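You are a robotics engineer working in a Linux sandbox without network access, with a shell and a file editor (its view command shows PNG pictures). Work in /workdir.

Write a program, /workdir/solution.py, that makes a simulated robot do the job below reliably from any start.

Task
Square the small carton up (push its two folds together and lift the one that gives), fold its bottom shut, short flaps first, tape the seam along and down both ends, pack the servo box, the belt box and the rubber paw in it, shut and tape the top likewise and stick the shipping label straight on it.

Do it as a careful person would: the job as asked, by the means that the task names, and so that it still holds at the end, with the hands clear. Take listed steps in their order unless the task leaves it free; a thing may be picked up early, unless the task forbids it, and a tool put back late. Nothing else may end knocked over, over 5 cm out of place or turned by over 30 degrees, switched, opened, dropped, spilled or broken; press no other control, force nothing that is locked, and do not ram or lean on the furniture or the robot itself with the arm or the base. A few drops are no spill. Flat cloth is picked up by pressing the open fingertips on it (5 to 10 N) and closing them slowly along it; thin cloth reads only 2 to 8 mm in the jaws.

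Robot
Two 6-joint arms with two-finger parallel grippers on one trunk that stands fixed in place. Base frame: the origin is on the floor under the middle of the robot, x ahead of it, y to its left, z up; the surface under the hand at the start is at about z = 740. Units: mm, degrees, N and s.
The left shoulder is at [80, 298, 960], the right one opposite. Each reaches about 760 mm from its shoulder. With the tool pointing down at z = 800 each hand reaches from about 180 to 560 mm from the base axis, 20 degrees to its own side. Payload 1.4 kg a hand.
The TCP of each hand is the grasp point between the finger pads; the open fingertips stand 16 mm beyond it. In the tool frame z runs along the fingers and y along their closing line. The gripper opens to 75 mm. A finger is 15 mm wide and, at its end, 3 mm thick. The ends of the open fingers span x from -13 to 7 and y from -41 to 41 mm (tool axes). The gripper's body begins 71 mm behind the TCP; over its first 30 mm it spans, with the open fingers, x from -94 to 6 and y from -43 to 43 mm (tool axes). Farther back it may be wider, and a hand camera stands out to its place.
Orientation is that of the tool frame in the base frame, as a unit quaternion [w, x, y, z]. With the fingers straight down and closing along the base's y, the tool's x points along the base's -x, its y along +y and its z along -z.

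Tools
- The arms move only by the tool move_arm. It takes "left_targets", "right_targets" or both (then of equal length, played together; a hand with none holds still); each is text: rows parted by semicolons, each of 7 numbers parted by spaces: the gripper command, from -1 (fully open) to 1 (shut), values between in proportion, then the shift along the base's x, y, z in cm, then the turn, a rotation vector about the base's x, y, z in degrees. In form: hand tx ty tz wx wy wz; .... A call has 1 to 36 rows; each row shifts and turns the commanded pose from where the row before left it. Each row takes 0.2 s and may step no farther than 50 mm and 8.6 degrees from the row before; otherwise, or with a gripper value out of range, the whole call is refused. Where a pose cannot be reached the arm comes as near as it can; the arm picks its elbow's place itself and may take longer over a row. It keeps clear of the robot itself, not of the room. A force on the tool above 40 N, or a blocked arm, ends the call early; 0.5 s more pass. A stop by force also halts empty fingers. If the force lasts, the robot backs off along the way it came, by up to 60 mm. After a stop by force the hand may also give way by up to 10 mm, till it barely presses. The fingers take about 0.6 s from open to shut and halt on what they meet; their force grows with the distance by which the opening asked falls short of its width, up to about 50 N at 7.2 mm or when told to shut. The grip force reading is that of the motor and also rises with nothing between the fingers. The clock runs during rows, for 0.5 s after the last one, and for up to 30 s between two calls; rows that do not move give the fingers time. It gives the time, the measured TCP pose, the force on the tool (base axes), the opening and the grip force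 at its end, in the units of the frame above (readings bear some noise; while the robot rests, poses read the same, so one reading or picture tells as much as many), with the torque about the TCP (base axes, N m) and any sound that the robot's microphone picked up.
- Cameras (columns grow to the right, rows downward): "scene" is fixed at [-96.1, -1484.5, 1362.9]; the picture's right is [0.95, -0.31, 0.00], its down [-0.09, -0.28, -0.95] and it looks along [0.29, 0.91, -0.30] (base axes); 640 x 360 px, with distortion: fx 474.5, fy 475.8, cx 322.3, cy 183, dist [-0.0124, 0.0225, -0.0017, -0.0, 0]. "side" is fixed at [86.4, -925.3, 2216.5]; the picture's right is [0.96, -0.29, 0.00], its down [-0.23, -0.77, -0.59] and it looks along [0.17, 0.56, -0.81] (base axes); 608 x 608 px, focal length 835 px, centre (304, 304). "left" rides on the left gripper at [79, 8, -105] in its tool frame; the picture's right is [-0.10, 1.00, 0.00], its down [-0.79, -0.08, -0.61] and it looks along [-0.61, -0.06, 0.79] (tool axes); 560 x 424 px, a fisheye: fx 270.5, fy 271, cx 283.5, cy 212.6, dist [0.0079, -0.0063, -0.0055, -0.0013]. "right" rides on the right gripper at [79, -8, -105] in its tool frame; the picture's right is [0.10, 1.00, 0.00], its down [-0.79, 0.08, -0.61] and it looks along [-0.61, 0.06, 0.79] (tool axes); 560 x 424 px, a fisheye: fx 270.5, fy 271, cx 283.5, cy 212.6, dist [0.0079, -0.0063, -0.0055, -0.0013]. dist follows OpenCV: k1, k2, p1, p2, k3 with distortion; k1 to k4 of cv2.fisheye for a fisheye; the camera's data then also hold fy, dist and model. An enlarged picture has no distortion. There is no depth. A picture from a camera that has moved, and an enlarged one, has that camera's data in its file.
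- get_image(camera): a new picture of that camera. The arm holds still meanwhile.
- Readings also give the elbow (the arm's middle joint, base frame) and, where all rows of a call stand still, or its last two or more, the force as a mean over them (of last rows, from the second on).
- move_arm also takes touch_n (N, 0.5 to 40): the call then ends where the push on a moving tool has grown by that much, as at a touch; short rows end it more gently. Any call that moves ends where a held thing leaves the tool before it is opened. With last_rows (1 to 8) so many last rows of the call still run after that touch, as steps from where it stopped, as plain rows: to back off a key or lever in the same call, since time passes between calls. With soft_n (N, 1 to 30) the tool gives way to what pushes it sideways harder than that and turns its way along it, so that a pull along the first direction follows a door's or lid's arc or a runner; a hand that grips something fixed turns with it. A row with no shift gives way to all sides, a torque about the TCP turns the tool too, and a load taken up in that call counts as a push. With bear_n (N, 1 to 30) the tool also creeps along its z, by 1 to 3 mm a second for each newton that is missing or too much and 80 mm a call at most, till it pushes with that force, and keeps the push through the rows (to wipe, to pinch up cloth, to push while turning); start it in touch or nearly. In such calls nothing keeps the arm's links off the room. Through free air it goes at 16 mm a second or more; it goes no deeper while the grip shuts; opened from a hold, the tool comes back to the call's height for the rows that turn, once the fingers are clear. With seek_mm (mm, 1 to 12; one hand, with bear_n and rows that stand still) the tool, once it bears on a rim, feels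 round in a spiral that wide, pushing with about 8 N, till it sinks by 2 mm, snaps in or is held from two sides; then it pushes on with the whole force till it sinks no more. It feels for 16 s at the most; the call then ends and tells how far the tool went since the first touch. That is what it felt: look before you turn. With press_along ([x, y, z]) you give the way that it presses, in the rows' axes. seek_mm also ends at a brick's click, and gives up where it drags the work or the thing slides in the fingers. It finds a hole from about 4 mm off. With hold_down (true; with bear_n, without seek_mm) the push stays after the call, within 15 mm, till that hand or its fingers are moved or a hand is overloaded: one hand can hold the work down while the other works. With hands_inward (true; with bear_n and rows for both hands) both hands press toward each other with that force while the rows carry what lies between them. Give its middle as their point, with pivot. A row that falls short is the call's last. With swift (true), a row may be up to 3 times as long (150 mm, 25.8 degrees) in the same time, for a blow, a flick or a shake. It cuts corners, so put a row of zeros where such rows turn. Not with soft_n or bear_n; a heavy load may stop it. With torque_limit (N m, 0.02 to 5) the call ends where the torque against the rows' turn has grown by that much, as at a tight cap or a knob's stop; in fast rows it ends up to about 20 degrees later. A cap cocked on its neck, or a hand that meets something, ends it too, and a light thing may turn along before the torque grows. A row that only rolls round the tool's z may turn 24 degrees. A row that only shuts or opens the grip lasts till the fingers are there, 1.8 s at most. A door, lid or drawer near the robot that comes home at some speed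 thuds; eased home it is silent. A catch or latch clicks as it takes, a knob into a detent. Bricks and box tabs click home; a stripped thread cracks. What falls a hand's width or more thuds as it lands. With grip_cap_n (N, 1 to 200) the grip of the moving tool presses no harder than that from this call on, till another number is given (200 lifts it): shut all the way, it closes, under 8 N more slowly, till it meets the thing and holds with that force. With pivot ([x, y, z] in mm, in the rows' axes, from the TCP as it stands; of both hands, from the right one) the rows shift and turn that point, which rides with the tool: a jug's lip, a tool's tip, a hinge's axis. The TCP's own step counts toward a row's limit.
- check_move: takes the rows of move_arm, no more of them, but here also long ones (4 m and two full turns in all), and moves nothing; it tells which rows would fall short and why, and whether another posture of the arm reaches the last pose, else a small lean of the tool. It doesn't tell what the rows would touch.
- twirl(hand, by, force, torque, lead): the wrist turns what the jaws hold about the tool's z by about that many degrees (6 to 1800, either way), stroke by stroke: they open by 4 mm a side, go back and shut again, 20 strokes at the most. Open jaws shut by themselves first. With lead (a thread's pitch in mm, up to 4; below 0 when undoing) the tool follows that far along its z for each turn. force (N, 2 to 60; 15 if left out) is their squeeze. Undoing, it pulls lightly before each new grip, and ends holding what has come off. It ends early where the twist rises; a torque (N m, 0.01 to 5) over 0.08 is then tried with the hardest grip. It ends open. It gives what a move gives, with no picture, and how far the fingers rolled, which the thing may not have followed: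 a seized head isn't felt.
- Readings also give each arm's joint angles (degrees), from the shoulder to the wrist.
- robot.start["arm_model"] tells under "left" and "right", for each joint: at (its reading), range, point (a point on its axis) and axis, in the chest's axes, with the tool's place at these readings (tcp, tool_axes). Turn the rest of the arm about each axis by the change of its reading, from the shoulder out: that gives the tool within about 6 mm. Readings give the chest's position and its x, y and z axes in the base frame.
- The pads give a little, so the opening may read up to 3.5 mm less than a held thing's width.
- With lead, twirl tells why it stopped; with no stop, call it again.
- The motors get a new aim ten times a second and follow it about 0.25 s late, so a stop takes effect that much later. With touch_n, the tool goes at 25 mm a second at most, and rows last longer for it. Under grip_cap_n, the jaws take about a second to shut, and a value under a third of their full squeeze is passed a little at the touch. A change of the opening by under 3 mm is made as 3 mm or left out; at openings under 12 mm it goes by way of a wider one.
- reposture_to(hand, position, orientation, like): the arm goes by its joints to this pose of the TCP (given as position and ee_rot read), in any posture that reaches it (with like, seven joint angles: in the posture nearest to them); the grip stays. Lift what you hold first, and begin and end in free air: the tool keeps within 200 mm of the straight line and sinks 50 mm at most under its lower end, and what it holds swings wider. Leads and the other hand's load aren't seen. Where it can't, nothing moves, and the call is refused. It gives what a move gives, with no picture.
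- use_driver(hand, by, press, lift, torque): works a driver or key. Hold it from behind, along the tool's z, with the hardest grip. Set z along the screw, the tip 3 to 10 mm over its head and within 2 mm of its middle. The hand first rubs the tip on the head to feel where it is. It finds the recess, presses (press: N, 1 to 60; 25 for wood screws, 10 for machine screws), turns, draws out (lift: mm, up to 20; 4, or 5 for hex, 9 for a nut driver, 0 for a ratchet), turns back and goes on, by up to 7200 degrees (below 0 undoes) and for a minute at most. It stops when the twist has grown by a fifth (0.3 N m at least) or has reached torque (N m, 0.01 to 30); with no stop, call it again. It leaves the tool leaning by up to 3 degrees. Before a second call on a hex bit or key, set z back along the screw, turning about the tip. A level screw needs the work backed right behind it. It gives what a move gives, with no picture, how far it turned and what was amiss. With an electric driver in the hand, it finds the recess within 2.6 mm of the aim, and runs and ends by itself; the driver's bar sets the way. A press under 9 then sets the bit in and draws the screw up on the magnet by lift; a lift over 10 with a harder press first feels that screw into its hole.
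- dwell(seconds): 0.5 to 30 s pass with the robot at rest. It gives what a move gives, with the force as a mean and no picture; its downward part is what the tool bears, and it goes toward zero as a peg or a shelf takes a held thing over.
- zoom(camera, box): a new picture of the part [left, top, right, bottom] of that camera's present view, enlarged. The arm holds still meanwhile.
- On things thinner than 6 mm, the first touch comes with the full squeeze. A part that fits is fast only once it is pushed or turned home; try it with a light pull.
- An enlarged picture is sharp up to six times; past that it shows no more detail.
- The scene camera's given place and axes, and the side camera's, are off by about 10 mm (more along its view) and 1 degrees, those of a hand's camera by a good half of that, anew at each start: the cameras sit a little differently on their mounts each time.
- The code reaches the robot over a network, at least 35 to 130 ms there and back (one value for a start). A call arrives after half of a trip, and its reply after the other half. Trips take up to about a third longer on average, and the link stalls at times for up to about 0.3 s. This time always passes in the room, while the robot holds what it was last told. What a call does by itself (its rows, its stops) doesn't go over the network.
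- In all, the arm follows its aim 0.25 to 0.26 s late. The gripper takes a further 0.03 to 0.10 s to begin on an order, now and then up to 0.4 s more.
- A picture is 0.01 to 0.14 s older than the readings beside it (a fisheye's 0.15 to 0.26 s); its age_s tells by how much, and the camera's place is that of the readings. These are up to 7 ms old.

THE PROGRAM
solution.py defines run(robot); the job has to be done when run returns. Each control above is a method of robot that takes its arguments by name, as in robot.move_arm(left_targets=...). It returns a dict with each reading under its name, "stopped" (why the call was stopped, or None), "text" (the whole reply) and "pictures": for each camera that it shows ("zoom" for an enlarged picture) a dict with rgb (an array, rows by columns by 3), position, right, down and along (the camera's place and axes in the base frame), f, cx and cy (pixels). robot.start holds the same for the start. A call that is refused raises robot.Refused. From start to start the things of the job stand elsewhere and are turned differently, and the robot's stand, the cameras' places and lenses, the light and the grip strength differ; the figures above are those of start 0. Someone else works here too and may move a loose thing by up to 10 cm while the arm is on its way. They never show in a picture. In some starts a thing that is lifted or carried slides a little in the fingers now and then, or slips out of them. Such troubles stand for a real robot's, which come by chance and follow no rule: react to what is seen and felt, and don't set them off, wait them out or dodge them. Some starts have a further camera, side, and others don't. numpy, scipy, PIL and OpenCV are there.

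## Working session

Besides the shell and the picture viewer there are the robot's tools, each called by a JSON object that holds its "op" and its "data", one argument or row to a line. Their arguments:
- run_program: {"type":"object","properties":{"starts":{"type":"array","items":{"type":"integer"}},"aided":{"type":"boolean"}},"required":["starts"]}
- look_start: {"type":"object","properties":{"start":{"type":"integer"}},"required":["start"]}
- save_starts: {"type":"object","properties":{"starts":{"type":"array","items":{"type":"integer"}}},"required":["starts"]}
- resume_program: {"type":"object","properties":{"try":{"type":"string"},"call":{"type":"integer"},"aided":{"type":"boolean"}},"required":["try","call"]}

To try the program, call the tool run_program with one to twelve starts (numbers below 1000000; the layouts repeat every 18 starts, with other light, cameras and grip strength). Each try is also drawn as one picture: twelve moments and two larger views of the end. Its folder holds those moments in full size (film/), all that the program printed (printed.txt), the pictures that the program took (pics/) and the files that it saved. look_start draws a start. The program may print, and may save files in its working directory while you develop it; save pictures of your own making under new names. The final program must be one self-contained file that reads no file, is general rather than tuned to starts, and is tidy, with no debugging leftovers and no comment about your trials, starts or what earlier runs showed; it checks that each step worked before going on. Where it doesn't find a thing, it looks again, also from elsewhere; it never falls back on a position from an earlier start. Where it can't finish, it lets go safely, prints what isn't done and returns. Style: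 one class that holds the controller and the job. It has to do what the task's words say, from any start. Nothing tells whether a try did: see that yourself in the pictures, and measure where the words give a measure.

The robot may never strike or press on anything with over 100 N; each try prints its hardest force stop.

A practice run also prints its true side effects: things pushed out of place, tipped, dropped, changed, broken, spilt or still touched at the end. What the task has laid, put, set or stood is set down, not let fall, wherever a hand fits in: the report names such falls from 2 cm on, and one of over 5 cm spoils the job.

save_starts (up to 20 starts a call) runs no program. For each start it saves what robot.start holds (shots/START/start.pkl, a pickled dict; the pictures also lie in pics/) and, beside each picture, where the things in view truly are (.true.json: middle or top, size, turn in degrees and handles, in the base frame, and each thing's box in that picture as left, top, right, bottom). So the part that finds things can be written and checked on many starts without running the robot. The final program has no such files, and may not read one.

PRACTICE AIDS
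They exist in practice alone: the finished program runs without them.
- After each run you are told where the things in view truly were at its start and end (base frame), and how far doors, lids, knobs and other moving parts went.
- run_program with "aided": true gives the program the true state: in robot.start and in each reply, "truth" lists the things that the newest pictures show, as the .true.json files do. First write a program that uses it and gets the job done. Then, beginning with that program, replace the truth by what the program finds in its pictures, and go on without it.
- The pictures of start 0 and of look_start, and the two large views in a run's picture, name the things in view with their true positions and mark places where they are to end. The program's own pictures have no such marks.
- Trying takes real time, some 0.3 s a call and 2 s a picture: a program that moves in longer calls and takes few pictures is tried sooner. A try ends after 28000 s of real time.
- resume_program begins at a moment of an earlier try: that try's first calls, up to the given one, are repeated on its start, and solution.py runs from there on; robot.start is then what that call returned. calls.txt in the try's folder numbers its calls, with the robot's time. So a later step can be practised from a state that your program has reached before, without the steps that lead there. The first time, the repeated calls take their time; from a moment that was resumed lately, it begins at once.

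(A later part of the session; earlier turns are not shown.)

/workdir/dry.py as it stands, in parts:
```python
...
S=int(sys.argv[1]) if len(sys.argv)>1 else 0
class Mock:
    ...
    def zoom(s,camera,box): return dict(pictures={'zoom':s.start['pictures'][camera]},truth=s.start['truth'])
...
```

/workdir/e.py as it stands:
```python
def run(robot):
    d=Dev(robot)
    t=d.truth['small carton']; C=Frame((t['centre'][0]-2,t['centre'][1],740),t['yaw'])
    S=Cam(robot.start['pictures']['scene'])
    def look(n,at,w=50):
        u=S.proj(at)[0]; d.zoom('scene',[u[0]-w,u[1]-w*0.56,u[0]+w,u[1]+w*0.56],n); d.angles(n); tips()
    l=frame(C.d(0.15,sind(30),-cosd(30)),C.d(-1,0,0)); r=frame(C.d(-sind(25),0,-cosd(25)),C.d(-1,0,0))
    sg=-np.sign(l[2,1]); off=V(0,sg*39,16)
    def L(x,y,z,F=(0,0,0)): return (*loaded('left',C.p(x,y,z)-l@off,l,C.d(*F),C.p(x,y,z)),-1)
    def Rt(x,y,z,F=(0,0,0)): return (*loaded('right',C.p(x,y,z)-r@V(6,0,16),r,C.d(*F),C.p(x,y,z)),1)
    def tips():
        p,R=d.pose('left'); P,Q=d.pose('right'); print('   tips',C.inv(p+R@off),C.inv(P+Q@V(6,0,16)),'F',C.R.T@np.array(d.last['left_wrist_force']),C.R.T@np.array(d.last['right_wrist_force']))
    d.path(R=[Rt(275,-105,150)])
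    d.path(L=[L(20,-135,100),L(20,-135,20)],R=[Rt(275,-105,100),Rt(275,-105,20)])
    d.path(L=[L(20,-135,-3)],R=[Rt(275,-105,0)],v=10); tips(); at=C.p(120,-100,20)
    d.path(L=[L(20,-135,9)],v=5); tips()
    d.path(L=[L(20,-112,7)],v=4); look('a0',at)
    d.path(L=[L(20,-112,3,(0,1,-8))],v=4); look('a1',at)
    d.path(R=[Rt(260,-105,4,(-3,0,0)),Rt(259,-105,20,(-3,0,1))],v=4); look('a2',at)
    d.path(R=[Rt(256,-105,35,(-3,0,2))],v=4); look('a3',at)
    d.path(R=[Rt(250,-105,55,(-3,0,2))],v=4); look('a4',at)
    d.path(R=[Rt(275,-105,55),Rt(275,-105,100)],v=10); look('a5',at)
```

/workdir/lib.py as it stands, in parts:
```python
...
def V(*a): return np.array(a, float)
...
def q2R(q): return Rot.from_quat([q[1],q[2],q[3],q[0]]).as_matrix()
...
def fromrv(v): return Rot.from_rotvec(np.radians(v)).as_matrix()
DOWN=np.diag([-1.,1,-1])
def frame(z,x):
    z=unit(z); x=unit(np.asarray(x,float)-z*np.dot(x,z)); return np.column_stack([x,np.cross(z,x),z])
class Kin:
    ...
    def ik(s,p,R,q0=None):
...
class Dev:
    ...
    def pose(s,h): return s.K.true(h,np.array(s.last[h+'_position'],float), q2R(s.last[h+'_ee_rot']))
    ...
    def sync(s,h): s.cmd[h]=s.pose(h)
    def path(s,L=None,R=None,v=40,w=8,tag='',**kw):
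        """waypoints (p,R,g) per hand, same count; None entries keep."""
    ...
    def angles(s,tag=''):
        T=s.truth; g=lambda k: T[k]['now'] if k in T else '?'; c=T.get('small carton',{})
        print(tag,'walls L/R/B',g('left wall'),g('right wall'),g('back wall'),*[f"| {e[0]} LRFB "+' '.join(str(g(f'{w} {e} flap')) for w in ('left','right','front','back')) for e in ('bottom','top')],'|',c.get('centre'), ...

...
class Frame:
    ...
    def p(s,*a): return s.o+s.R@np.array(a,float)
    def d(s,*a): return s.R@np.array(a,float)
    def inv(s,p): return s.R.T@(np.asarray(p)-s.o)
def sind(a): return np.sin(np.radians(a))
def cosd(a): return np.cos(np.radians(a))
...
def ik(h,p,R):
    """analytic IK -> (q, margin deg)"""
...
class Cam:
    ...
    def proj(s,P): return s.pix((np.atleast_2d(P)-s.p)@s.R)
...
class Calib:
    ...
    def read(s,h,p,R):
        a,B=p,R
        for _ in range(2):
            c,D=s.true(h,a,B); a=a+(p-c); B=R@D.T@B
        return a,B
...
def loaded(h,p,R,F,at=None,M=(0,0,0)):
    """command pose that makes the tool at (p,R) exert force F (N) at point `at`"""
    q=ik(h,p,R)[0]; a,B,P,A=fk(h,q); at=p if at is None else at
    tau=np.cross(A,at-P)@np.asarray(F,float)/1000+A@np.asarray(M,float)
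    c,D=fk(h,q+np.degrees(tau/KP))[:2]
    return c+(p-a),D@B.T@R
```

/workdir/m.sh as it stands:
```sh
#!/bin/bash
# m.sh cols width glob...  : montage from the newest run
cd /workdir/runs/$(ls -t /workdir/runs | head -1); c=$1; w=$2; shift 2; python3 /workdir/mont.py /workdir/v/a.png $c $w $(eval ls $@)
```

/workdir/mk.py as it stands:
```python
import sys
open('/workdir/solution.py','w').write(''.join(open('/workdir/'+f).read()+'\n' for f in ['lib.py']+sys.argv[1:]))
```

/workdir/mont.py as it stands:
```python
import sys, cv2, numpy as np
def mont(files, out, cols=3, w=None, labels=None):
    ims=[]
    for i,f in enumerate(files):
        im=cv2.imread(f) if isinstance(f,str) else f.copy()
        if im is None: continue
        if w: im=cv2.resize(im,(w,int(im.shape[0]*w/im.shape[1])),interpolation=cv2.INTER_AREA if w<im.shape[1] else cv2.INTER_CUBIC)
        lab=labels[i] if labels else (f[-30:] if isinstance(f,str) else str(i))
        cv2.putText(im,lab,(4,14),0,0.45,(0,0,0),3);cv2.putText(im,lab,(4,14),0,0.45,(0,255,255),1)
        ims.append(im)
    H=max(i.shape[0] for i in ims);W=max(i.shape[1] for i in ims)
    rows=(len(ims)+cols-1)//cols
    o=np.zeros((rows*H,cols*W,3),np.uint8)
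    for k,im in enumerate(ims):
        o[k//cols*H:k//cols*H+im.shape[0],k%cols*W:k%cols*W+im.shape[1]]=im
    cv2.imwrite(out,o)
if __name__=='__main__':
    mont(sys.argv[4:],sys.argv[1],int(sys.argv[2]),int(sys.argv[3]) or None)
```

{"op": "run_program", "data": {
  "starts": [0],
  "aided": true
}}

```text
start 0: the program ran to its end; ended at 23 s after 16 calls; force stops 0; side effects: parcel left bottom is still touched; picture: runs/015_start0/film.png
truly, at the start (base frame, mm): small carton middle [419.0, -71.0, 742.0], turned -84.0 degrees; servo box middle [389.0, 236.0, 764.0], turned 114.0 degrees; small carton inside top [377.0, -75.0, 818.0], turned -84.0 degrees; belt box middle [294.0, 255.0, 761.0], turned 109.0 degrees; rubber paw middle [350.0, 333.0, 764.0], turned -69.0 degrees; shipping label middle [541.0, 209.0, 815.0], turned -98.0 degrees; order board middle [335.0, 271.0, 744.0], turned 111.0 degrees; small carton left bottom flap middle [334.0, -45.0, 748.0], turned to 0.0 degrees (shut 90.0, open 0.0); small carton front bottom flap middle [333.0, -80.0, 742.0], turned to 0.0 degrees (shut 90.0, open 0.0); small carton left wall middle [416.0, -36.0, 748.0], turned to 2.0 degrees (shut 90.0, open 0.0); small carton back bottom flap middle [348.0, -229.0, 751.0], turned to 0.0 degrees (shut 90.0, open 0.0); label feeder middle [567.0, 205.0, 777.0], turned -98.0 degrees; small carton right bottom flap middle [356.0, -264.0, 744.0], turned to -0.0 degrees (shut 90.0, open 0.0); small carton back wall middle [434.0, -221.0, 751.0], turned to 178.0 degrees (shut 90.0, open 0.0); small carton left top flap middle [498.0, -28.0, 748.0], turned to 0.0 degrees (shut 90.0, open 0.0); small carton front top flap middle [505.0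, -63.0, 742.0], turned to 0.0 degrees (shut 90.0, open 0.0)
truly, at the end (base frame, mm): small carton middle [427.0, -72.0, 742.0], turned -86.0 degrees; servo box middle [389.0, 236.0, 764.0], turned 114.0 degrees; small carton inside top [385.0, -75.0, 818.0], turned -86.0 degrees; belt box middle [294.0, 255.0, 761.0], turned 109.0 degrees; rubber paw middle [350.0, 333.0, 764.0], turned -69.0 degrees; shipping label middle [541.0, 209.0, 815.0], turned -98.0 degrees; small carton front bottom flap middle [340.0, -78.0, 742.0], turned to -0.1 degrees (shut 90.0, open 0.0); small carton left bottom flap middle [342.0, -43.0, 748.0], turned to 0.5 degrees (shut 90.0, open 0.0); small carton left wall middle [424.0, -37.0, 748.0], turned to 2.0 degrees (shut 90.0, open 0.0); small carton back bottom flap middle [352.0, -228.0, 751.0], turned to 0.0 degrees (shut 90.0, open 0.0); small carton right bottom flap middle [358.0, -263.0, 744.0], turned to -0.0 degrees (shut 90.0, open 0.0); small carton back wall middle [438.0, -221.0, 751.0], turned to 178.0 degrees (shut 90.0, open 0.0); red tape gun middle [401.0, -499.0, 769.0], turned 7.0 degrees; small carton right wall middle [441.0, -256.0, 744.0], turned to 2.0 degrees (shut 90.0, open 0.0); small carton front top flap middle [513.0, -65.0, 742.0], turned to 0.0 degrees (shut 90.0, open 0.0); small carton left top flap middle [506.0, -30.0, 748.0], turned to 0.0 degrees (shut 90.0, open 0.0)
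truly, parts that move: small carton left bottom flap turns from 90 (shut) to 0 (open) degrees: 0 at the start, 0 to 0.5 on the way, 0.5 at the end; small carton front bottom flap turns from 90 (shut) to 0 (open) degrees: 0 at the start, -0.1 to 0 on the way, -0.1 at the end; small carton left wall turns from 90 (shut) to 0 (open) degrees: 2 at the start, 2 to 2 on the way, 2 at the end; small carton back bottom flap turns from 90 (shut) to 0 (open) degrees: 0 at the start, 0 to 0 on the way, 0 at the end; small carton right bottom flap turns from 90 (shut) to 0 (open) degrees: -0 at the start, -0 to -0 on the way, -0 at the end; small carton back wall turns from 90 (shut) to 0 (open) degrees: 178 at the start, 178 to 178 on the way, 178 at the end; small carton left top flap turns from 90 (shut) to 0 (open) degrees: 0 at the start, 0 to 0 on the way, 0 at the end; small carton front top flap turns from 90 (shut) to 0 (open) degrees: 0 at the start, 0 to 0 on the way, 0 at the end
   tips [  22.9 -135.8    4.5] [ 278.6 -103.1    9.3] F [0.5 0.7 0.3] [-2.1 -2.8  7.1]
   tips [  18.  -136.6    4.5] [ 278.3 -103.     9.4] F [-2.9 -1.4 -0.1] [-1.  -0.9  7.1]
a0 walls L/R/B 2.0 2.0 178.0 | b LRFB 0.4 -0.0 -0.0 0.0 | t LRFB 0.0 ? 0.0 ? | [426.0, -72.0, 742.0] -86.0 0 call 6
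   tips [  21.4 -112.1   11.3] [ 278.3 -102.9    9.5] F [1.6 0.5 0. ] [-0.4 -1.7  7. ]
a1 walls L/R/B 2.0 2.0 178.0 | b LRFB 0.5 -0.0 -0.1 0.0 | t LRFB 0.0 ? 0.0 ? | [426.0, -72.0, 742.0] -86.0 0 call 8
   tips [  20.9 -112.5    8.3] [ 278.3 -102.6    9.4] F [-0.3 -2.1  9.1] [-1.1 -1.3  5.8]
a2 walls L/R/B 2.0 2.0 178.0 | b LRFB 0.5 -0.0 -0.1 0.0 | t LRFB 0.0 ? 0.0 ? | [426.0, -72.0, 742.0] -86.0 0 call 10
   tips [  20.9 -112.6    8.4] [ 247.3 -111.1   22.5] F [-0.5 -2.6  9.7] [ 2.   2.  -1.7]
a3 walls L/R/B 2.0 2.0 178.0 | b LRFB 0.5 -0.0 -0.1 0.0 | t LRFB 0.0 ? 0.0 ? | [426.0, -72.0, 742.0] -86.0 0 call 12
   tips [  20.8 -112.5    8.4] [ 244.3 -109.9   39.9] F [-2.3 -2.7  9.7] [ 2.2  1.6 -2.4]
a4 walls L/R/B 2.0 2.0 178.0 | b LRFB 0.5 -0.0 -0.1 0.0 | t LRFB 0.0 ? 0.0 ? | [426.0, -72.0, 742.0] -86.0 0 call 14
   tips [  20.7 -112.5    8.4] [ 237.9 -110.1   59.9] F [-0.9 -2.8 10.7] [ 0.7  1.1 -1. ]
a5 walls L/R/B 2.0 2.0 178.0 | b LRFB 0.5 -0.0 -0.1 0.0 | t LRFB 0.0 ? 0.0 ? | [427.0, -72.0, 742.0] -86.0 0 call 16
   tips [  20.7 -112.5    8.4] [ 271.7 -105.8   95.4] F [-0.8 -2.   9.3] [-1.   0.8 -2. ]
```

```bash
cd /workdir; ./m.sh 3 530 'a?.png'
```

```text
(no output)
```

View /workdir/v/a.png

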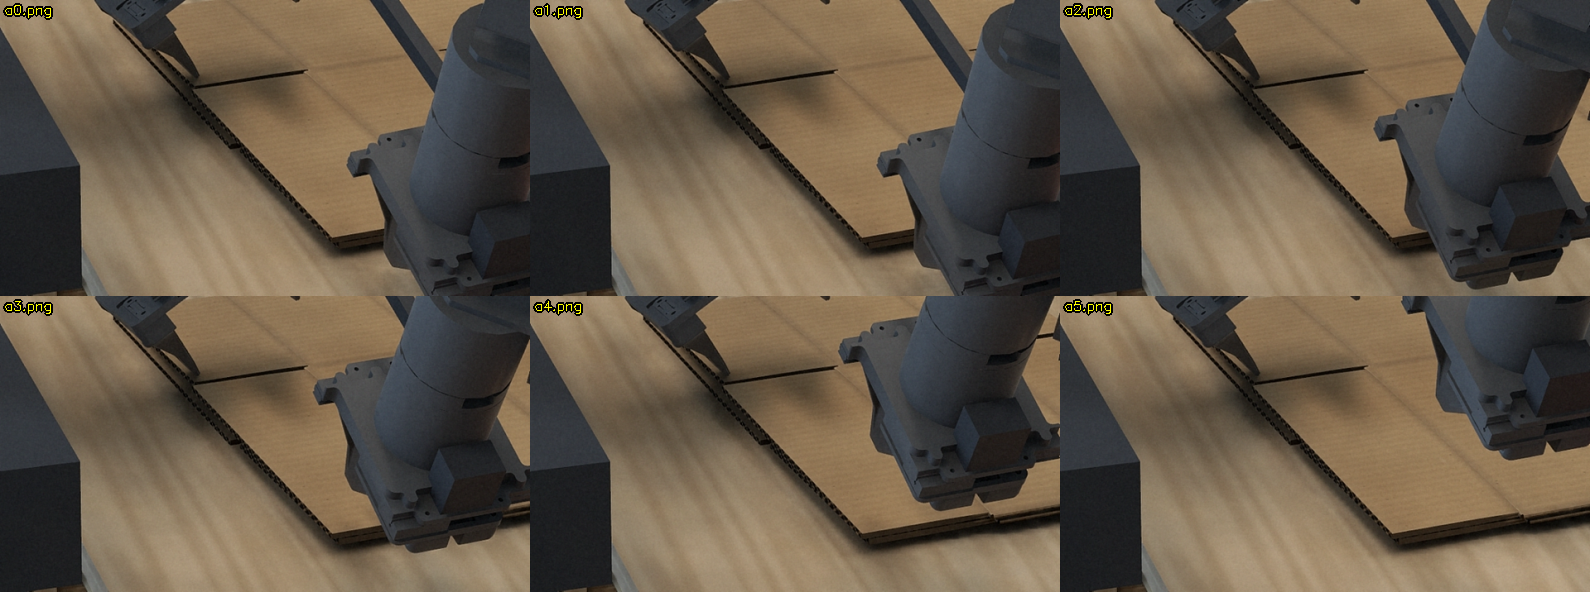

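```bash
cd /workdir; python3 - <<'E'
s=open('e.py').read()
s=s.replace("r=frame(C.d(-sind(25),0,-cosd(25)),C.d(-1,0,0))","r=frame(C.d(-sind(27),0.1,-cosd(27)),C.d(0,-1,0))").replace("r@V(6,0,16)","r@V(0,0,16)").replace("Q@V(6,0,16)","Q@V(0,0,16)")
s=s.replace("u=S.proj(at)[0]; d.zoom('scene',[u[0]-w,u[1]-w*0.56,u[0]+w,u[1]+w*0.56],n)","u=S.proj(at)[0]; d.zoom('scene',[u[0]-w,u[1]-w*0.56,u[0]+w,u[1]+w*0.56],n)")
s=s.replace("Rt(260,-105,4,(-3,0,0)),Rt(259,-105,20,(-3,0,1))","Rt(261,-105,0,(-3,0,0)),Rt(260,-105,20,(-3,0,1))")
open('e.py','w').write(s)
E
python3 mk.py e.py; python3 dry.py
```

```text
dry ok, t=21
```

{"op": "run_program", "data": {
  "starts": [0],
  "aided": true
}}

```text
start 0: the program ran to its end; ended at 23 s after 16 calls; force stops 0; side effects: parcel left bottom is still touched; picture: runs/016_start0/film.png
truly, at the start (base frame, mm): small carton middle [419.0, -71.0, 742.0], turned -84.0 degrees; servo box middle [389.0, 236.0, 764.0], turned 114.0 degrees; small carton inside top [377.0, -75.0, 818.0], turned -84.0 degrees; belt box middle [294.0, 255.0, 761.0], turned 109.0 degrees; rubber paw middle [350.0, 333.0, 764.0], turned -69.0 degrees; shipping label middle [541.0, 209.0, 815.0], turned -98.0 degrees; order board middle [335.0, 271.0, 744.0], turned 111.0 degrees; small carton left bottom flap middle [334.0, -45.0, 748.0], turned to 0.0 degrees (shut 90.0, open 0.0); small carton front bottom flap middle [333.0, -80.0, 742.0], turned to 0.0 degrees (shut 90.0, open 0.0); small carton left wall middle [416.0, -36.0, 748.0], turned to 2.0 degrees (shut 90.0, open 0.0); small carton back bottom flap middle [348.0, -229.0, 751.0], turned to 0.0 degrees (shut 90.0, open 0.0); label feeder middle [567.0, 205.0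, 777.0], turned -98.0 degrees; small carton right bottom flap middle [356.0, -264.0, 744.0], turned to -0.0 degrees (shut 90.0, open 0.0); small carton back wall middle [434.0, -221.0, 751.0], turned to 178.0 degrees (shut 90.0, open 0.0); small carton left top flap middle [498.0, -28.0, 748.0], turned to 0.0 degrees (shut 90.0, open 0.0); small carton front top flap middle [505.0, -63.0, 742.0], turned to 0.0 degrees (shut 90.0, open 0.0)
truly, at the end (base frame, mm): small carton middle [425.0, -72.0, 742.0], turned -85.0 degrees; servo box middle [389.0, 236.0, 764.0], turned 114.0 degrees; small carton inside top [383.0, -75.0, 818.0], turned -85.0 degrees; belt box middle [294.0, 255.0, 761.0], turned 109.0 degrees; rubber paw middle [350.0, 333.0, 764.0], turned -69.0 degrees; shipping label middle [541.0, 209.0, 815.0], turned -98.0 degrees; small carton front bottom flap middle [339.0, -79.0, 742.0], turned to -0.1 degrees (shut 90.0, open 0.0); small carton left bottom flap middle [340.0, -44.0, 748.0], turned to 0.5 degrees (shut 90.0, open 0.0); small carton left wall middle [422.0, -37.0, 748.0], turned to 2.0 degrees (shut 90.0, open 0.0); small carton back bottom flap middle [351.0, -228.0, 752.0], turned to -1.2 degrees (shut 90.0, open 0.0); small carton right bottom flap middle [358.0, -263.0, 745.0], turned to 1.2 degrees (shut 90.0, open 0.0); small carton back wall middle [437.0, -221.0, 751.0], turned to 178.0 degrees (shut 90.0, open 0.0); small carton right wall middle [440.0, -256.0, 744.0], turned to 2.0 degrees (shut 90.0, open 0.0); red tape gun middle [402.0, -502.0, 769.0], turned 8.0 degrees; small carton front top flap middle [511.0, -64.0, 742.0], turned to 0.0 degrees (shut 90.0, open 0.0); small carton left top flap middle [504.0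, -30.0, 748.0], turned to 0.0 degrees (shut 90.0, open 0.0)
truly, parts that move: small carton left bottom flap turns from 90 (shut) to 0 (open) degrees: 0 at the start, 0 to 0.5 on the way, 0.5 at the end; small carton front bottom flap turns from 90 (shut) to 0 (open) degrees: 0 at the start, -0.1 to 0 on the way, -0.1 at the end; small carton left wall turns from 90 (shut) to 0 (open) degrees: 2 at the start, 2 to 2 on the way, 2 at the end; small carton back bottom flap turns from 90 (shut) to 0 (open) degrees: 0 at the start, -1.2 to 0 on the way, -1.2 at the end; small carton right bottom flap turns from 90 (shut) to 0 (open) degrees: -0 at the start, -0 to 1.2 on the way, 1.2 at the end; small carton back wall turns from 90 (shut) to 0 (open) degrees: 178 at the start, 178 to 178 on the way, 178 at the end; small carton left top flap turns from 90 (shut) to 0 (open) degrees: 0 at the start, 0 to 0 on the way, 0 at the end; small carton front top flap turns from 90 (shut) to 0 (open) degrees: 0 at the start, 0 to 0 on the way, 0 at the end
   tips [  22.6 -135.9    4.7] [ 277.8 -103.1    3.5] F [-0.3 -0.1  0.7] [ 0.5 -1.1  0.9]
   tips [  18.5 -137.5    5.2] [ 277.7 -103.1    3.5] F [ 0.2 -0.4 -0.6] [ 0.2 -0.3  2.3]
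a0 walls L/R/B 2.0 2.0 178.0 | b LRFB 0.4 -0.0 0.0 0.0 | t LRFB 0.0 ? 0.0 ? | [424.0, -72.0, 742.0] -85.0 0 call 6
   tips [  19.3 -111.6   11.2] [ 277.7 -103.2    3.4] F [-3.5 -0.8  0.7] [0.3 0.4 1.3]
a1 walls L/R/B 2.0 2.0 178.0 | b LRFB 0.5 -0.0 -0.0 0.0 | t LRFB 0.0 ? 0.0 ? | [425.0, -72.0, 742.0] -85.0 0 call 8
   tips [  19.5 -112.7    8. ] [ 277.6 -103.4    3.3] F [ 0.1 -1.9  9.9] [-0.8 -0.7  1. ]
a2 walls L/R/B 2.0 2.0 178.0 | b LRFB 0.5 1.2 -0.1 -1.2 | t LRFB 0.0 ? 0.0 ? | [425.0, -72.0, 742.0] -85.0 0 call 10
   tips [  19.4 -112.7    7.9] [ 247.9 -112.8   19.7] F [-1.2 -1.8  9.1] [ 1.4  0.4 -1.6]
a3 walls L/R/B 2.0 2.0 178.0 | b LRFB 0.5 1.2 -0.1 -1.2 | t LRFB 0.0 ? 0.0 ? | [425.0, -72.0, 742.0] -85.0 0 call 12
   tips [  19.4 -112.6    7.8] [ 243.  -113.8   35.9] F [-1.8 -1.6  9.3] [-0.7 -0.  -1.6]
a4 walls L/R/B 2.0 2.0 178.0 | b LRFB 0.5 1.2 -0.1 -1.2 | t LRFB 0.0 ? 0.0 ? | [425.0, -72.0, 742.0] -85.0 0 call 14
   tips [  19.4 -112.6    7.8] [ 235.6 -113.6   55.8] F [-1.3 -1.2  9.9] [ 0.1 -0.4 -1.8]
a5 walls L/R/B 2.0 2.0 178.0 | b LRFB 0.5 1.2 -0.1 -1.2 | t LRFB 0.0 ? 0.0 ? | [425.0, -72.0, 742.0] -85.0 0 call 16
   tips [  19.3 -112.6    7.9] [ 270.8 -106.9   94.6] F [-2.  -1.9 10.5] [ 0.4  0.8 -1.8]
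```

```bash
cd /workdir; ./m.sh 3 530 'a?.png'
```

```text
(no output)
```

View /workdir/v/a.png

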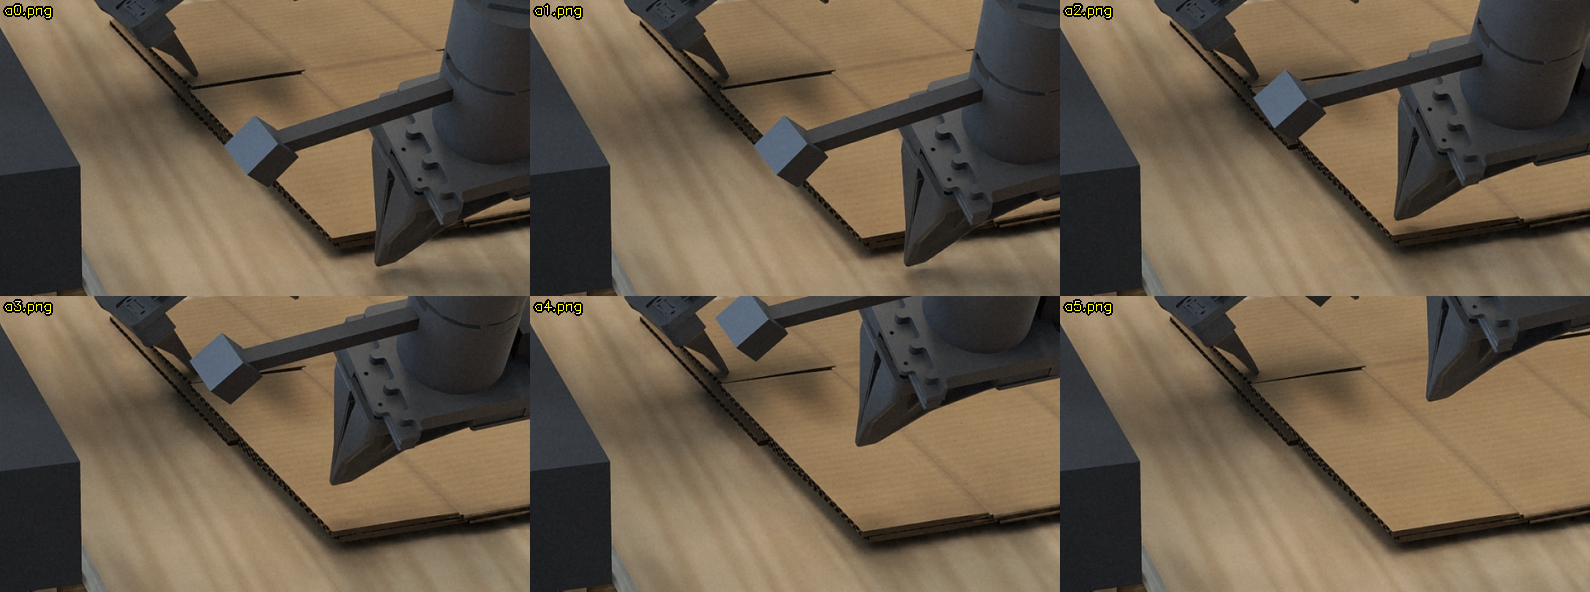

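```bash
cd /workdir; cat > fr.py <<'E'
import sys,pickle,glob
exec(open('lib.py').read())
np.set_printoptions(precision=2)
def load(f):
    o=[]
    with open(f,'rb') as fh:
        while True:
            try: o.append(pickle.load(fh))
            except EOFError: return o
if __name__=='__main__':
  for run in sys.argv[1:]:
    L=load(f'runs/{run}/log.pkl')
    for h in ('left','right'):
        prev=None;rows=[]
        for tag,cmd,r in L:
            qc=ik(h,*cmd[h])[0]; q=ik(h,np.array(r[h+'_position']),q2R(r[h+'_ee_rot']))[0]
            if prev is not None and np.abs(qc-prev).max()>0.01: rows.append((qc-prev,q-qc,q,np.array(r[h+'_joint angles'])[[0,1,3,4,5,6]]))
            prev=qc
        print(h)
        for dq,e,q,qq in rows[:16]: print(' dq',np.round(dq,0),' e',e,' q-qread',np.round(q-qq,1))
E
python3 fr.py 008_start0
```

```text
Traceback (most recent call last):
  File "/workdir/fr.py", line 12, in <module>
    L=load(f'runs/{run}/log.pkl')
  File "/workdir/fr.py", line 6, in load
    with open(f,'rb') as fh:
         ~~~~^^^^^^^^
FileNotFoundError: [Errno 2] No such file or directory: 'runs/008_start0/log.pkl'
```

```bash
cd /workdir; cat > e.py <<'E'
def run(robot):
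    d=Dev(robot,cal=None); rng=np.random.default_rng(0)
    d.K.true=d.K.read=lambda h,p,R:(p,R); d.sync('left'); d.sync('right')
    for k in range(12):
        while True:
            T={h:(V(rng.uniform(300,480),sg*rng.uniform(130,330),rng.uniform(860,930)),fromrv(rng.normal(0,16,3)*V(1,1,2))@DOWN) for h,sg in(('left',1),('right',-1))}
            if all(ik(h,*T[h])[1]>8 for h in T): break
        try:
            d.path(L=[T['left']],R=[T['right']])
            for s in (10,4,2,2,1):
                T={h:(T[h][0]+rng.normal(0,s,3),fromrv(rng.normal(0,s/6,3))@T[h][1]) for h in T}
                d.path(L=[T['left']],R=[T['right']])
            d.path(L=[T['left']],R=[T['right']])
        except RuntimeError as e: print(e)
    d.path(L=[(V(330,300,920),DOWN)],R=[(V(330,-300,920),DOWN)])
    r=robot.check_move(right_targets='0 0 20 -10 0 0 0; 0 -10 0 0 0 0 0;0 -5 0 0 0 0 0;0 -5 0 0 0 0 0;0 20 0 0 0 0 0')
    print(r.keys(),r['text'])
E
python3 mk.py e.py
```

```text
(no output)
```

{"op": "run_program", "data": {
  "starts": [0]
}}

```text
start 0: the program ran to its end; ended at 86 s after 86 calls; force stops 0; side effects: none; picture: runs/017_start0/film.png
truly, at the start (base frame, mm): small carton middle [419.0, -71.0, 742.0], turned -84.0 degrees; servo box middle [389.0, 236.0, 764.0], turned 114.0 degrees; small carton inside top [377.0, -75.0, 818.0], turned -84.0 degrees; belt box middle [294.0, 255.0, 761.0], turned 109.0 degrees; rubber paw middle [350.0, 333.0, 764.0], turned -69.0 degrees; shipping label middle [541.0, 209.0, 815.0], turned -98.0 degrees; order board middle [335.0, 271.0, 744.0], turned 111.0 degrees; small carton left bottom flap middle [334.0, -45.0, 748.0], turned to 0.0 degrees (shut 90.0, open 0.0); small carton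 front bottom flap middle [333.0, -80.0, 742.0], turned to 0.0 degrees (shut 90.0, open 0.0); small carton left wall middle [416.0, -36.0, 748.0], turned to 2.0 degrees (shut 90.0, open 0.0); small carton back bottom flap middle [348.0, -229.0, 751.0], turned to 0.0 degrees (shut 90.0, open 0.0); label feeder middle [567.0, 205.0, 777.0], turned -98.0 degrees; small carton right bottom flap middle [356.0, -264.0, 744.0], turned to -0.0 degrees (shut 90.0, open 0.0); small carton back wall middle [434.0, -221.0, 751.0], turned to 178.0 degrees (shut 90.0, open 0.0); small carton left top flap middle [498.0, -28.0, 748.0], turned to 0.0 degrees (shut 90.0, open 0.0); small carton front top flap middle [505.0, -63.0, 742.0], turned to 0.0 degrees (shut 90.0, open 0.0)
truly, at the end (base frame, mm): small carton middle [419.0, -71.0, 742.0], turned -84.0 degrees; servo box middle [389.0, 236.0, 764.0], turned 114.0 degrees; small carton inside top [377.0, -75.0, 818.0], turned -84.0 degrees; belt box middle [294.0, 255.0, 761.0], turned 109.0 degrees; rubber paw middle [350.0, 333.0, 764.0], turned -69.0 degrees; shipping label middle [541.0, 209.0, 815.0], turned -98.0 degrees; order board middle [335.0, 271.0, 744.0], turned 111.0 degrees; small carton right bottom flap middle [356.0, -264.0, 744.0], turned to -0.0 degrees (shut 90.0, open 0.0); small carton back bottom flap middle [348.0, -229.0, 751.0], turned to 0.0 degrees (shut 90.0, open 0.0); small carton right wall middle [438.0, -256.0, 744.0], turned to 2.0 degrees (shut 90.0, open 0.0); small carton back wall middle [434.0, -221.0, 751.0], turned to 178.0 degrees (shut 90.0, open 0.0); small carton right top flap middle [520.0, -247.0, 744.0], turned to -0.0 degrees (shut 90.0, open 0.0); red tape gun middle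 [402.0, -502.0, 769.0], turned 8.0 degrees; small carton back top flap middle [520.0, -212.0, 751.0], turned to 0.0 degrees (shut 90.0, open 0.0); small carton front bottom flap middle [333.0, -80.0, 742.0], turned to 0.0 degrees (shut 90.0, open 0.0); label feeder middle [567.0, 205.0, 777.0], turned -98.0 degrees
truly, parts that move: small carton left bottom flap turns from 90 (shut) to 0 (open) degrees: 0 at the start, 0 to 0 on the way, 0 at the end; small carton front bottom flap turns from 90 (shut) to 0 (open) degrees: 0 at the start, 0 to 0 on the way, 0 at the end; small carton left wall turns from 90 (shut) to 0 (open) degrees: 2 at the start, 2 to 2 on the way, 2 at the end; small carton back bottom flap turns from 90 (shut) to 0 (open) degrees: 0 at the start, 0 to 0 on the way, 0 at the end; small carton right bottom flap turns from 90 (shut) to 0 (open) degrees: -0 at the start, -0 to -0 on the way, -0 at the end; small carton back wall turns from 90 (shut) to 0 (open) degrees: 178 at the start, 178 to 178 on the way, 178 at the end; small carton left top flap turns from 90 (shut) to 0 (open) degrees: 0 at the start, 0 to 0 on the way, 0 at the end; small carton front top flap turns from 90 (shut) to 0 (open) degrees: 0 at the start, 0 to 0 on the way, 0 at the end
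dict_keys(['stopped', 'text', 'right hand would fall short', 'pictures']) right hand would fall short: row 4 (row 4: the arm would meet the robot's body; short by 41.0 mm and 0.0 degrees; another posture of the arm reaches the last pose)
```

```bash
cd /workdir; python3 fr.py 017_start0
```

```text
left
 dq [ 1. -4. 10. -6. -1.  1.]  e [-0.08  0.92 -0.23  0.13  0.01 -0.19]  q-qread [-0.  -0.1  0.1 -0.1 -0.   0.1]
 dq [-0.  1. -0. -1. -1. -0.]  e [ 0.08  0.48 -0.06  0.11  0.22 -0.01]  q-qread [ 0. -0.  0.  0.  0.  0.]
 dq [ 0. -1.  0. -0.  1.  1.]  e [-0.09  0.96 -0.46  0.3  -0.36 -0.36]  q-qread [-0.  -0.  -0.  -0.1 -0.   0. ]
 dq [-1.  0. -1.  0. -0. -0.]  e [ 0.37  0.55  0.26 -0.09  0.17  0.04]  q-qread [ 0.   0.1 -0.1  0.   0.1  0.1]
 dq [ 0. -0. -0.  0. -0.  0.]  e [ 0.28  0.56  0.57 -0.32  0.21 -0.03]  q-qread [ 0.1 -0.1  0.  -0.   0.   0. ]
 dq [-16.   6. -19.  35.   2.  15.]  e [ 0.16 -0.83  1.31 -0.68 -0.41 -0.12]  q-qread [-0.  -0.1  0.1 -0.1 -0.1 -0.1]
 dq [-2. -2.  2. -2. -0. -4.]  e [ 0.35  0.64  0.36 -0.28 -0.02  0.17]  q-qread [ 0.  -0.   0.  -0.   0.1  0. ]
 dq [-0. -1.  3. -3.  0. -0.]  e [ 0.14  0.44  0.22 -0.11 -0.42  0.17]  q-qread [ 0. -0.  0. -0. -0.  0.]
 dq [-0.  0. -1.  0.  0. -1.]  e [ 0.07  0.21  0.94 -0.45 -0.66  0.18]  q-qread [ 0.  -0.   0.  -0.1  0.  -0. ]
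 dq [ 0. -0.  1. -0.  0.  0.]  e [ 0.05  0.68  0.04  0.03 -0.46 -0.16]  q-qread [-0.1 -0.  -0.   0.  -0.  -0. ]
 dq [-0. -0.  0. -0. -0. -0.]  e [-0.02  0.84 -0.1  -0.08 -0.5  -0.17]  q-qread [-0.  -0.   0.   0.  -0.1 -0. ]
 dq [ 16.  -1.   3.  -5. -25. -31.]  e [-0.15 -0.6   0.62  0.05  0.54  0.29]  q-qread [ 0.   0.1  0.   0.  -0.  -0. ]
 dq [ 2. -5.  5. -2. -0.  5.]  e [-0.28  0.59 -0.22  0.37  0.27 -0.53]  q-qread [-0.   0.1 -0.   0.1 -0.  -0. ]
 dq [-0. -1.  1.  1. -0. -1.]  e [-0.21  0.45  0.01 -0.12  0.58  0.14]  q-qread [-0.  -0.1  0.1 -0.1  0.  -0. ]
 dq [-0. -1.  1. -1. -0.  1.]  e [ 0.01  0.76 -0.24  0.22  0.63 -0.32]  q-qread [-0.  -0.   0.1 -0.  -0.1 -0.1]
 dq [-0.  0. -0. -0. -0. -1.]  e [-0.06  0.27  0.05  0.12  0.38  0.08]  q-qread [ 0.   0.  -0.  -0.  -0.   0.1]
right
 dq [ 1. -0.  0. -1. -2.  0.]  e [-0.22 -0.13  0.03  0.35  0.2   0.05]  q-qread [-0.   0.1 -0.   0.  -0.1 -0. ]
 dq [-0. -1.  1. -1. -0. -0.]  e [-0.09  0.57 -0.66  0.44  0.37  0.17]  q-qread [-0.  -0.1  0.1 -0.   0.1  0. ]
 dq [ 0.  1. -1.  1. -0. -1.]  e [-0.21 -0.1   0.04  0.3   0.22  0.09]  q-qread [-0.1 -0.  -0.1  0.  -0.1 -0. ]
 dq [ 0. -1.  1. -0. -0.  0.]  e [-0.32  0.69 -0.88  0.54  0.24 -0.07]  q-qread [-0.   0.  -0.1  0.1 -0.  -0. ]
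 dq [ 0.  0. -1.  0.  0.  0.]  e [-0.48  0.19  0.12 -0.08 -0.12 -0.19]  q-qread [ 0.  -0.   0.1 -0.  -0.   0. ]
 dq [-28.  15. -12.  -3. -45.   1.]  e [ 0.14 -0.35  0.09  0.31  0.16 -0.15]  q-qread [ 0.  -0.  -0.1  0.  -0.1  0.1]
 dq [ 2.  0. -1. -0.  3.  4.]  e [-0.24 -0.45  0.37 -0.12 -0.29 -0.25]  q-qread [-0.   0.  -0.1 -0.   0.  -0. ]
 dq [ 0.  1. -2.  2.  1. -0.]  e [-0.23 -0.6   0.32 -0.06 -0.5  -0.1 ]  q-qread [-0.   0.   0.   0.  -0.  -0.1]
 dq [-0. -0.  1. -1. -0.  0.]  e [ 0.04 -0.48 -0.27  0.62 -0.38 -0.19]  q-qread [-0.  -0.1  0.2 -0.1 -0.  -0.1]
 dq [ 0.  1. -1. -0. -0.  0.]  e [-0.13 -0.54  0.24  0.44 -0.01 -0.13]  q-qread [ 0.1 -0.1  0.1 -0.1  0.   0. ]
 dq [ 0. -0.  1. -1. -0.  0.]  e [-0.2  -0.15 -0.51  0.88  0.02 -0.27]  q-qread [-0.  -0.   0.   0.   0.   0.1]
 dq [ 10.   6. -20.  24.  -0.  -3.]  e [-0.33 -0.38 -0.08  0.3  -0.08  0.14]  q-qread [ 0.   0.  -0.1  0.1  0.  -0. ]
 dq [-1. -4.  9. -5. -1. -0.]  e [ 0.32  1.44 -0.75  0.45  0.58  0.26]  q-qread [-0.   0.1 -0.  -0.   0.1  0. ]
 dq [ 0. -1.  2. -1. -2. -0.]  e [ 0.07  0.79 -0.29 -0.08  0.25  0.34]  q-qread [-0.  -0.1  0.1 -0.2 -0.   0.1]
 dq [-1.  0. -0.  0. -0. -1.]  e [ 0.12  0.62 -0.14  0.    0.14  0.17]  q-qread [-0.  -0.  -0.1  0.1 -0.  -0. ]
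 dq [ 1. -0.  1. -1.  0.  1.]  e [-0.06  0.69 -0.35  0.19 -0.16 -0.45]  q-qread [ 0. -0. -0. -0.  0. -0.]
```

```bash
cd /workdir; cat > t.py <<'E'
from fr import *
import matplotlib; matplotlib.use('Agg'); import matplotlib.pyplot as plt
L=load('runs/017_start0/log.pkl'); fig,ax=plt.subplots(2,6,figsize=(17,6))
for i,h in enumerate(('left','right')):
    QC=np.array([ik(h,*c[h])[0] for _,c,r in L]); Q=np.array([ik(h,np.array(r[h+'_position']),q2R(r[h+'_ee_rot']))[0] for _,c,r in L])
    dq=np.diff(Q,axis=0); e=(Q-QC)[1:]
    for j in range(6):
        ax[i,j].scatter(np.arcsinh(dq[:,j]*4),e[:,j],c=Q[1:,j],s=12); ax[i,j].grid(); ax[i,j].set_title(f'{h} q{j+1}')
plt.tight_layout(); plt.savefig('v/a.png',dpi=85)
E
python3 t.py
```

```text
Traceback (most recent call last):
  File "/workdir/t.py", line 2, in <module>
    import matplotlib; matplotlib.use('Agg'); import matplotlib.pyplot as plt
    ^^^^^^^^^^^^^^^^^
ModuleNotFoundError: No module named 'matplotlib'
```

View /workdir/v/a.png

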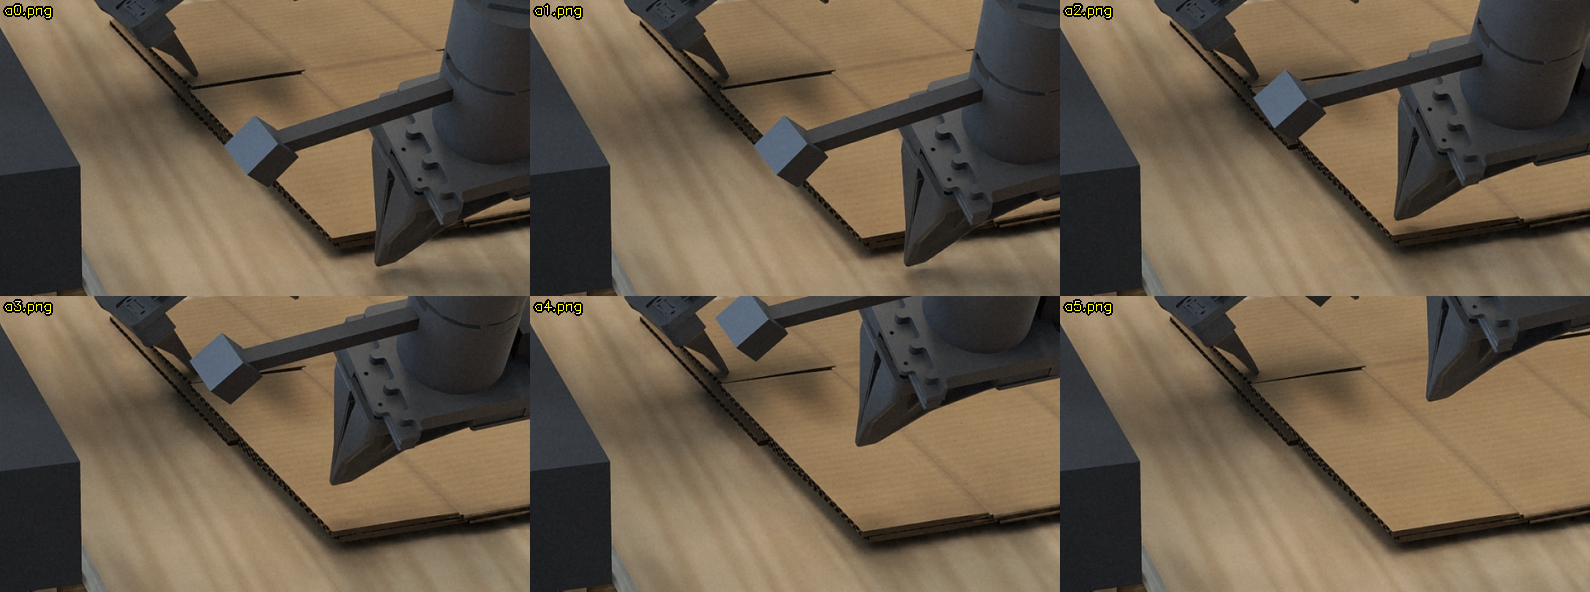

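```bash
cd /workdir; cat > t.py <<'E'
from fr import *
L=load('runs/017_start0/log.pkl')
for i,h in enumerate(('left','right')):
    QC=np.array([ik(h,*c[h])[0] for _,c,r in L]); Q=np.array([ik(h,np.array(r[h+'_position']),q2R(r[h+'_ee_rot']))[0] for _,c,r in L])
    dq=np.diff(Q,axis=0); e=(Q-QC)[1:]; dc=np.diff(QC,axis=0)
    for j in range(6):
        o=f'{h[0]} q{j+1}'
        for lo,hi in((-99,-2),(-2,-0.15),(-0.15,0.15),(0.15,2),(2,99)):
            m=(dq[:,j]>lo)&(dq[:,j]<=hi); o+=f' | n{m.sum():2d} {e[m,j].mean():+.2f}±{e[m,j].std():.2f}'
        m=np.abs(dq[:,j])>0.15; A=np.c_[np.ones(m.sum()),np.sign(dq[m,j]),Q[1:][m][:,1:4]-Q[:,1:4].mean(0)]; c=np.linalg.lstsq(A,e[m,j],rcond=None)[0]
        print(o,'fit',c[:2],'res %.2f'%(e[m,j]-A@c).std())
    z=[k for k in range(len(dc)) if np.abs(dc[k]).max()<1e-6]; print('rest drift',np.abs(dq[z]).max(0))
E
python3 t.py
```

```text
l q1 | n 6 +0.14±0.12 | n17 +0.16±0.14 | n39 -0.00±0.15 | n16 -0.08±0.18 | n 6 -0.11±0.14 fit [ 0.04 -0.11] res 0.14
l q2 | n 6 +0.66±0.27 | n19 +0.47±0.52 | n35 +0.45±0.58 | n13 -0.80±0.35 | n11 -0.65±0.35 fit [-0.06 -0.56] res 0.37
l q3 | n11 +0.61±0.48 | n11 +0.83±0.44 | n35 +0.16±0.54 | n15 -0.01±0.43 | n12 -0.04±0.35 fit [ 0.3  -0.31] res 0.38
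l q4 | n11 +0.04±0.21 | n14 +0.09±0.22 | n33 -0.13±0.42 | n18 -0.32±0.32 | n 8 -0.52±0.12 fit [-0.15 -0.22] res 0.24
l q5 | n 4 +0.44±0.09 | n16 +0.20±0.15 | n46 +0.03±0.31 | n11 -0.22±0.22 | n 7 -0.28±0.18 fit [ 0.   -0.25] res 0.19
l q6 | n 8 +0.38±0.13 | n12 +0.21±0.14 | n44 +0.05±0.17 | n13 -0.18±0.16 | n 7 -0.26±0.23 fit [ 0.03 -0.22] res 0.16
rest drift [0.05 0.15 0.18 0.15 0.14 0.09]
r q1 | n 7 +0.20±0.19 | n18 +0.19±0.14 | n41 -0.04±0.20 | n12 -0.18±0.18 | n 6 -0.28±0.05 fit [-0.  -0.2] res 0.14
r q2 | n 7 +0.86±0.28 | n 8 +0.74±0.14 | n48 +0.14±0.33 | n12 -0.31±0.22 | n 9 -0.51±0.17 fit [ 0.2  -0.61] res 0.22
r q3 | n11 +0.28±0.26 | n16 +0.01±0.38 | n31 -0.19±0.40 | n18 -0.45±0.25 | n 8 -0.70±0.27 fit [-0.2  -0.34] res 0.32
r q4 | n 9 +0.27±0.27 | n22 +0.27±0.30 | n24 +0.24±0.30 | n20 +0.08±0.34 | n 9 -0.06±0.30 fit [ 0.15 -0.11] res 0.30
r q5 | n 6 +0.32±0.21 | n20 +0.13±0.19 | n46 -0.04±0.29 | n 7 -0.39±0.21 | n 5 -0.61±0.27 fit [-0.15 -0.35] res 0.21
r q6 | n 7 +0.28±0.13 | n20 +0.20±0.18 | n36 -0.09±0.19 | n14 -0.15±0.16 | n 7 -0.31±0.17 fit [ 0.02 -0.22] res 0.16
rest drift [0.03 0.12 0.16 0.13 0.12 0.03]
```

```bash
cd /workdir
cat >> lib.py <<'E'
class Tool:
    """a point of a hand, driven in a local frame with a force feed-forward"""
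    def __init__(s,d,h,C,R,off,g): s.d=d; s.h=h; s.C=C; s.R=R; s.off=np.array(off,float); s.g=g; s.bias=np.zeros(3)
    def wp(s,x,y,z,F=(0,0,0),R=None,g=None):
        R=s.R if R is None else R; P=s.C.p(x,y,z); s.aim=V(x,y,z)
        return (*loaded(s.h,P+s.C.d(*s.bias)-R@s.off,R,s.C.d(*F),P),s.g if g is None else g)
    def go(s,*a,F=(0,0,0),R=None,g=None,**kw): return s.d.path(**{s.h[0].upper():[s.wp(*a,F,R,g)]},**kw)
    def at(s): p,R=s.d.pose(s.h); return s.C.inv(p+R@s.off)
    def F(s): return s.C.R.T@np.array(s.d.last[s.h+'_wrist_force'])
    def servo(s,a,b,n,axes=(0,0,1),gain=0.8,say=False):
        for k in range(n):
            s.go(*(np.array(a,float)+(np.array(b,float)-a)*(k+1)/n),v=10); e=s.aim-s.at(); s.bias+=gain*e*np.array(axes)
            if say: print('     ',s.at(),s.bias)
def lowfinger(R): return V(0,-np.sign(R[2,1])*39,16)
E
cat > e.py <<'E'
def run(robot):
    d=Dev(robot)
    t=d.truth['small carton']; C=Frame((t['centre'][0]-2,t['centre'][1],740),t['yaw'])
    S=Cam(robot.start['pictures']['scene'])
    def look(n,at,w=50):
        u=S.proj(at)[0]; d.zoom('scene',[u[0]-w,u[1]-w*0.56,u[0]+w,u[1]+w*0.56],n); d.angles(n); tips()
    def tips(): print('   tips',L.at(),R.at(),'F',L.F(),R.F())
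    l=frame(C.d(0,sind(32),-cosd(32)),C.d(-1,0,0)); r=frame(C.d(-sind(30),0,-cosd(30)),C.d(0,-1,0))
    L=Tool(d,'left',C,l,lowfinger(l),-1); R=Tool(d,'right',C,r,lowfinger(r),-1)
    R.go(275,-100,150)
    d.path(L=[L.wp(20,-145,100),L.wp(20,-145,20)],R=[R.wp(275,-100,100),R.wp(275,-100,20)])
    d.path(L=[L.wp(20,-145,0,(0,0,-4))],R=[R.wp(275,-100,0,(0,0,-4))],v=10); tips(); at=C.p(120,-100,20); z=L.at()[2]
    L.go(20,-145,z+8); R.go(275,-100,0)
    L.servo((20,-145,z+6),(20,-112,z+5.5),7,say=True); look('a0',C.p(20,-120,10),25)
    L.go(20,-112,z+3,F=(0,1,-8),v=4); look('a1',C.p(20,-120,10),25)
    d.path(R=[R.wp(258,-100,2,(-4,0,0)),R.wp(258,-100,20,(-4,0,1))],v=4); look('a2',at)
    R.go(256,-100,35,F=(-4,0,2),v=4); look('a3',at)
    R.go(250,-100,55,F=(-4,0,2),v=4); look('a4',at)
    d.path(R=[R.wp(275,-100,55),R.wp(275,-100,100)],v=10); look('a5',at)
E
python3 mk.py e.py; python3 dry.py
```

```text
dry ok, t=24
```

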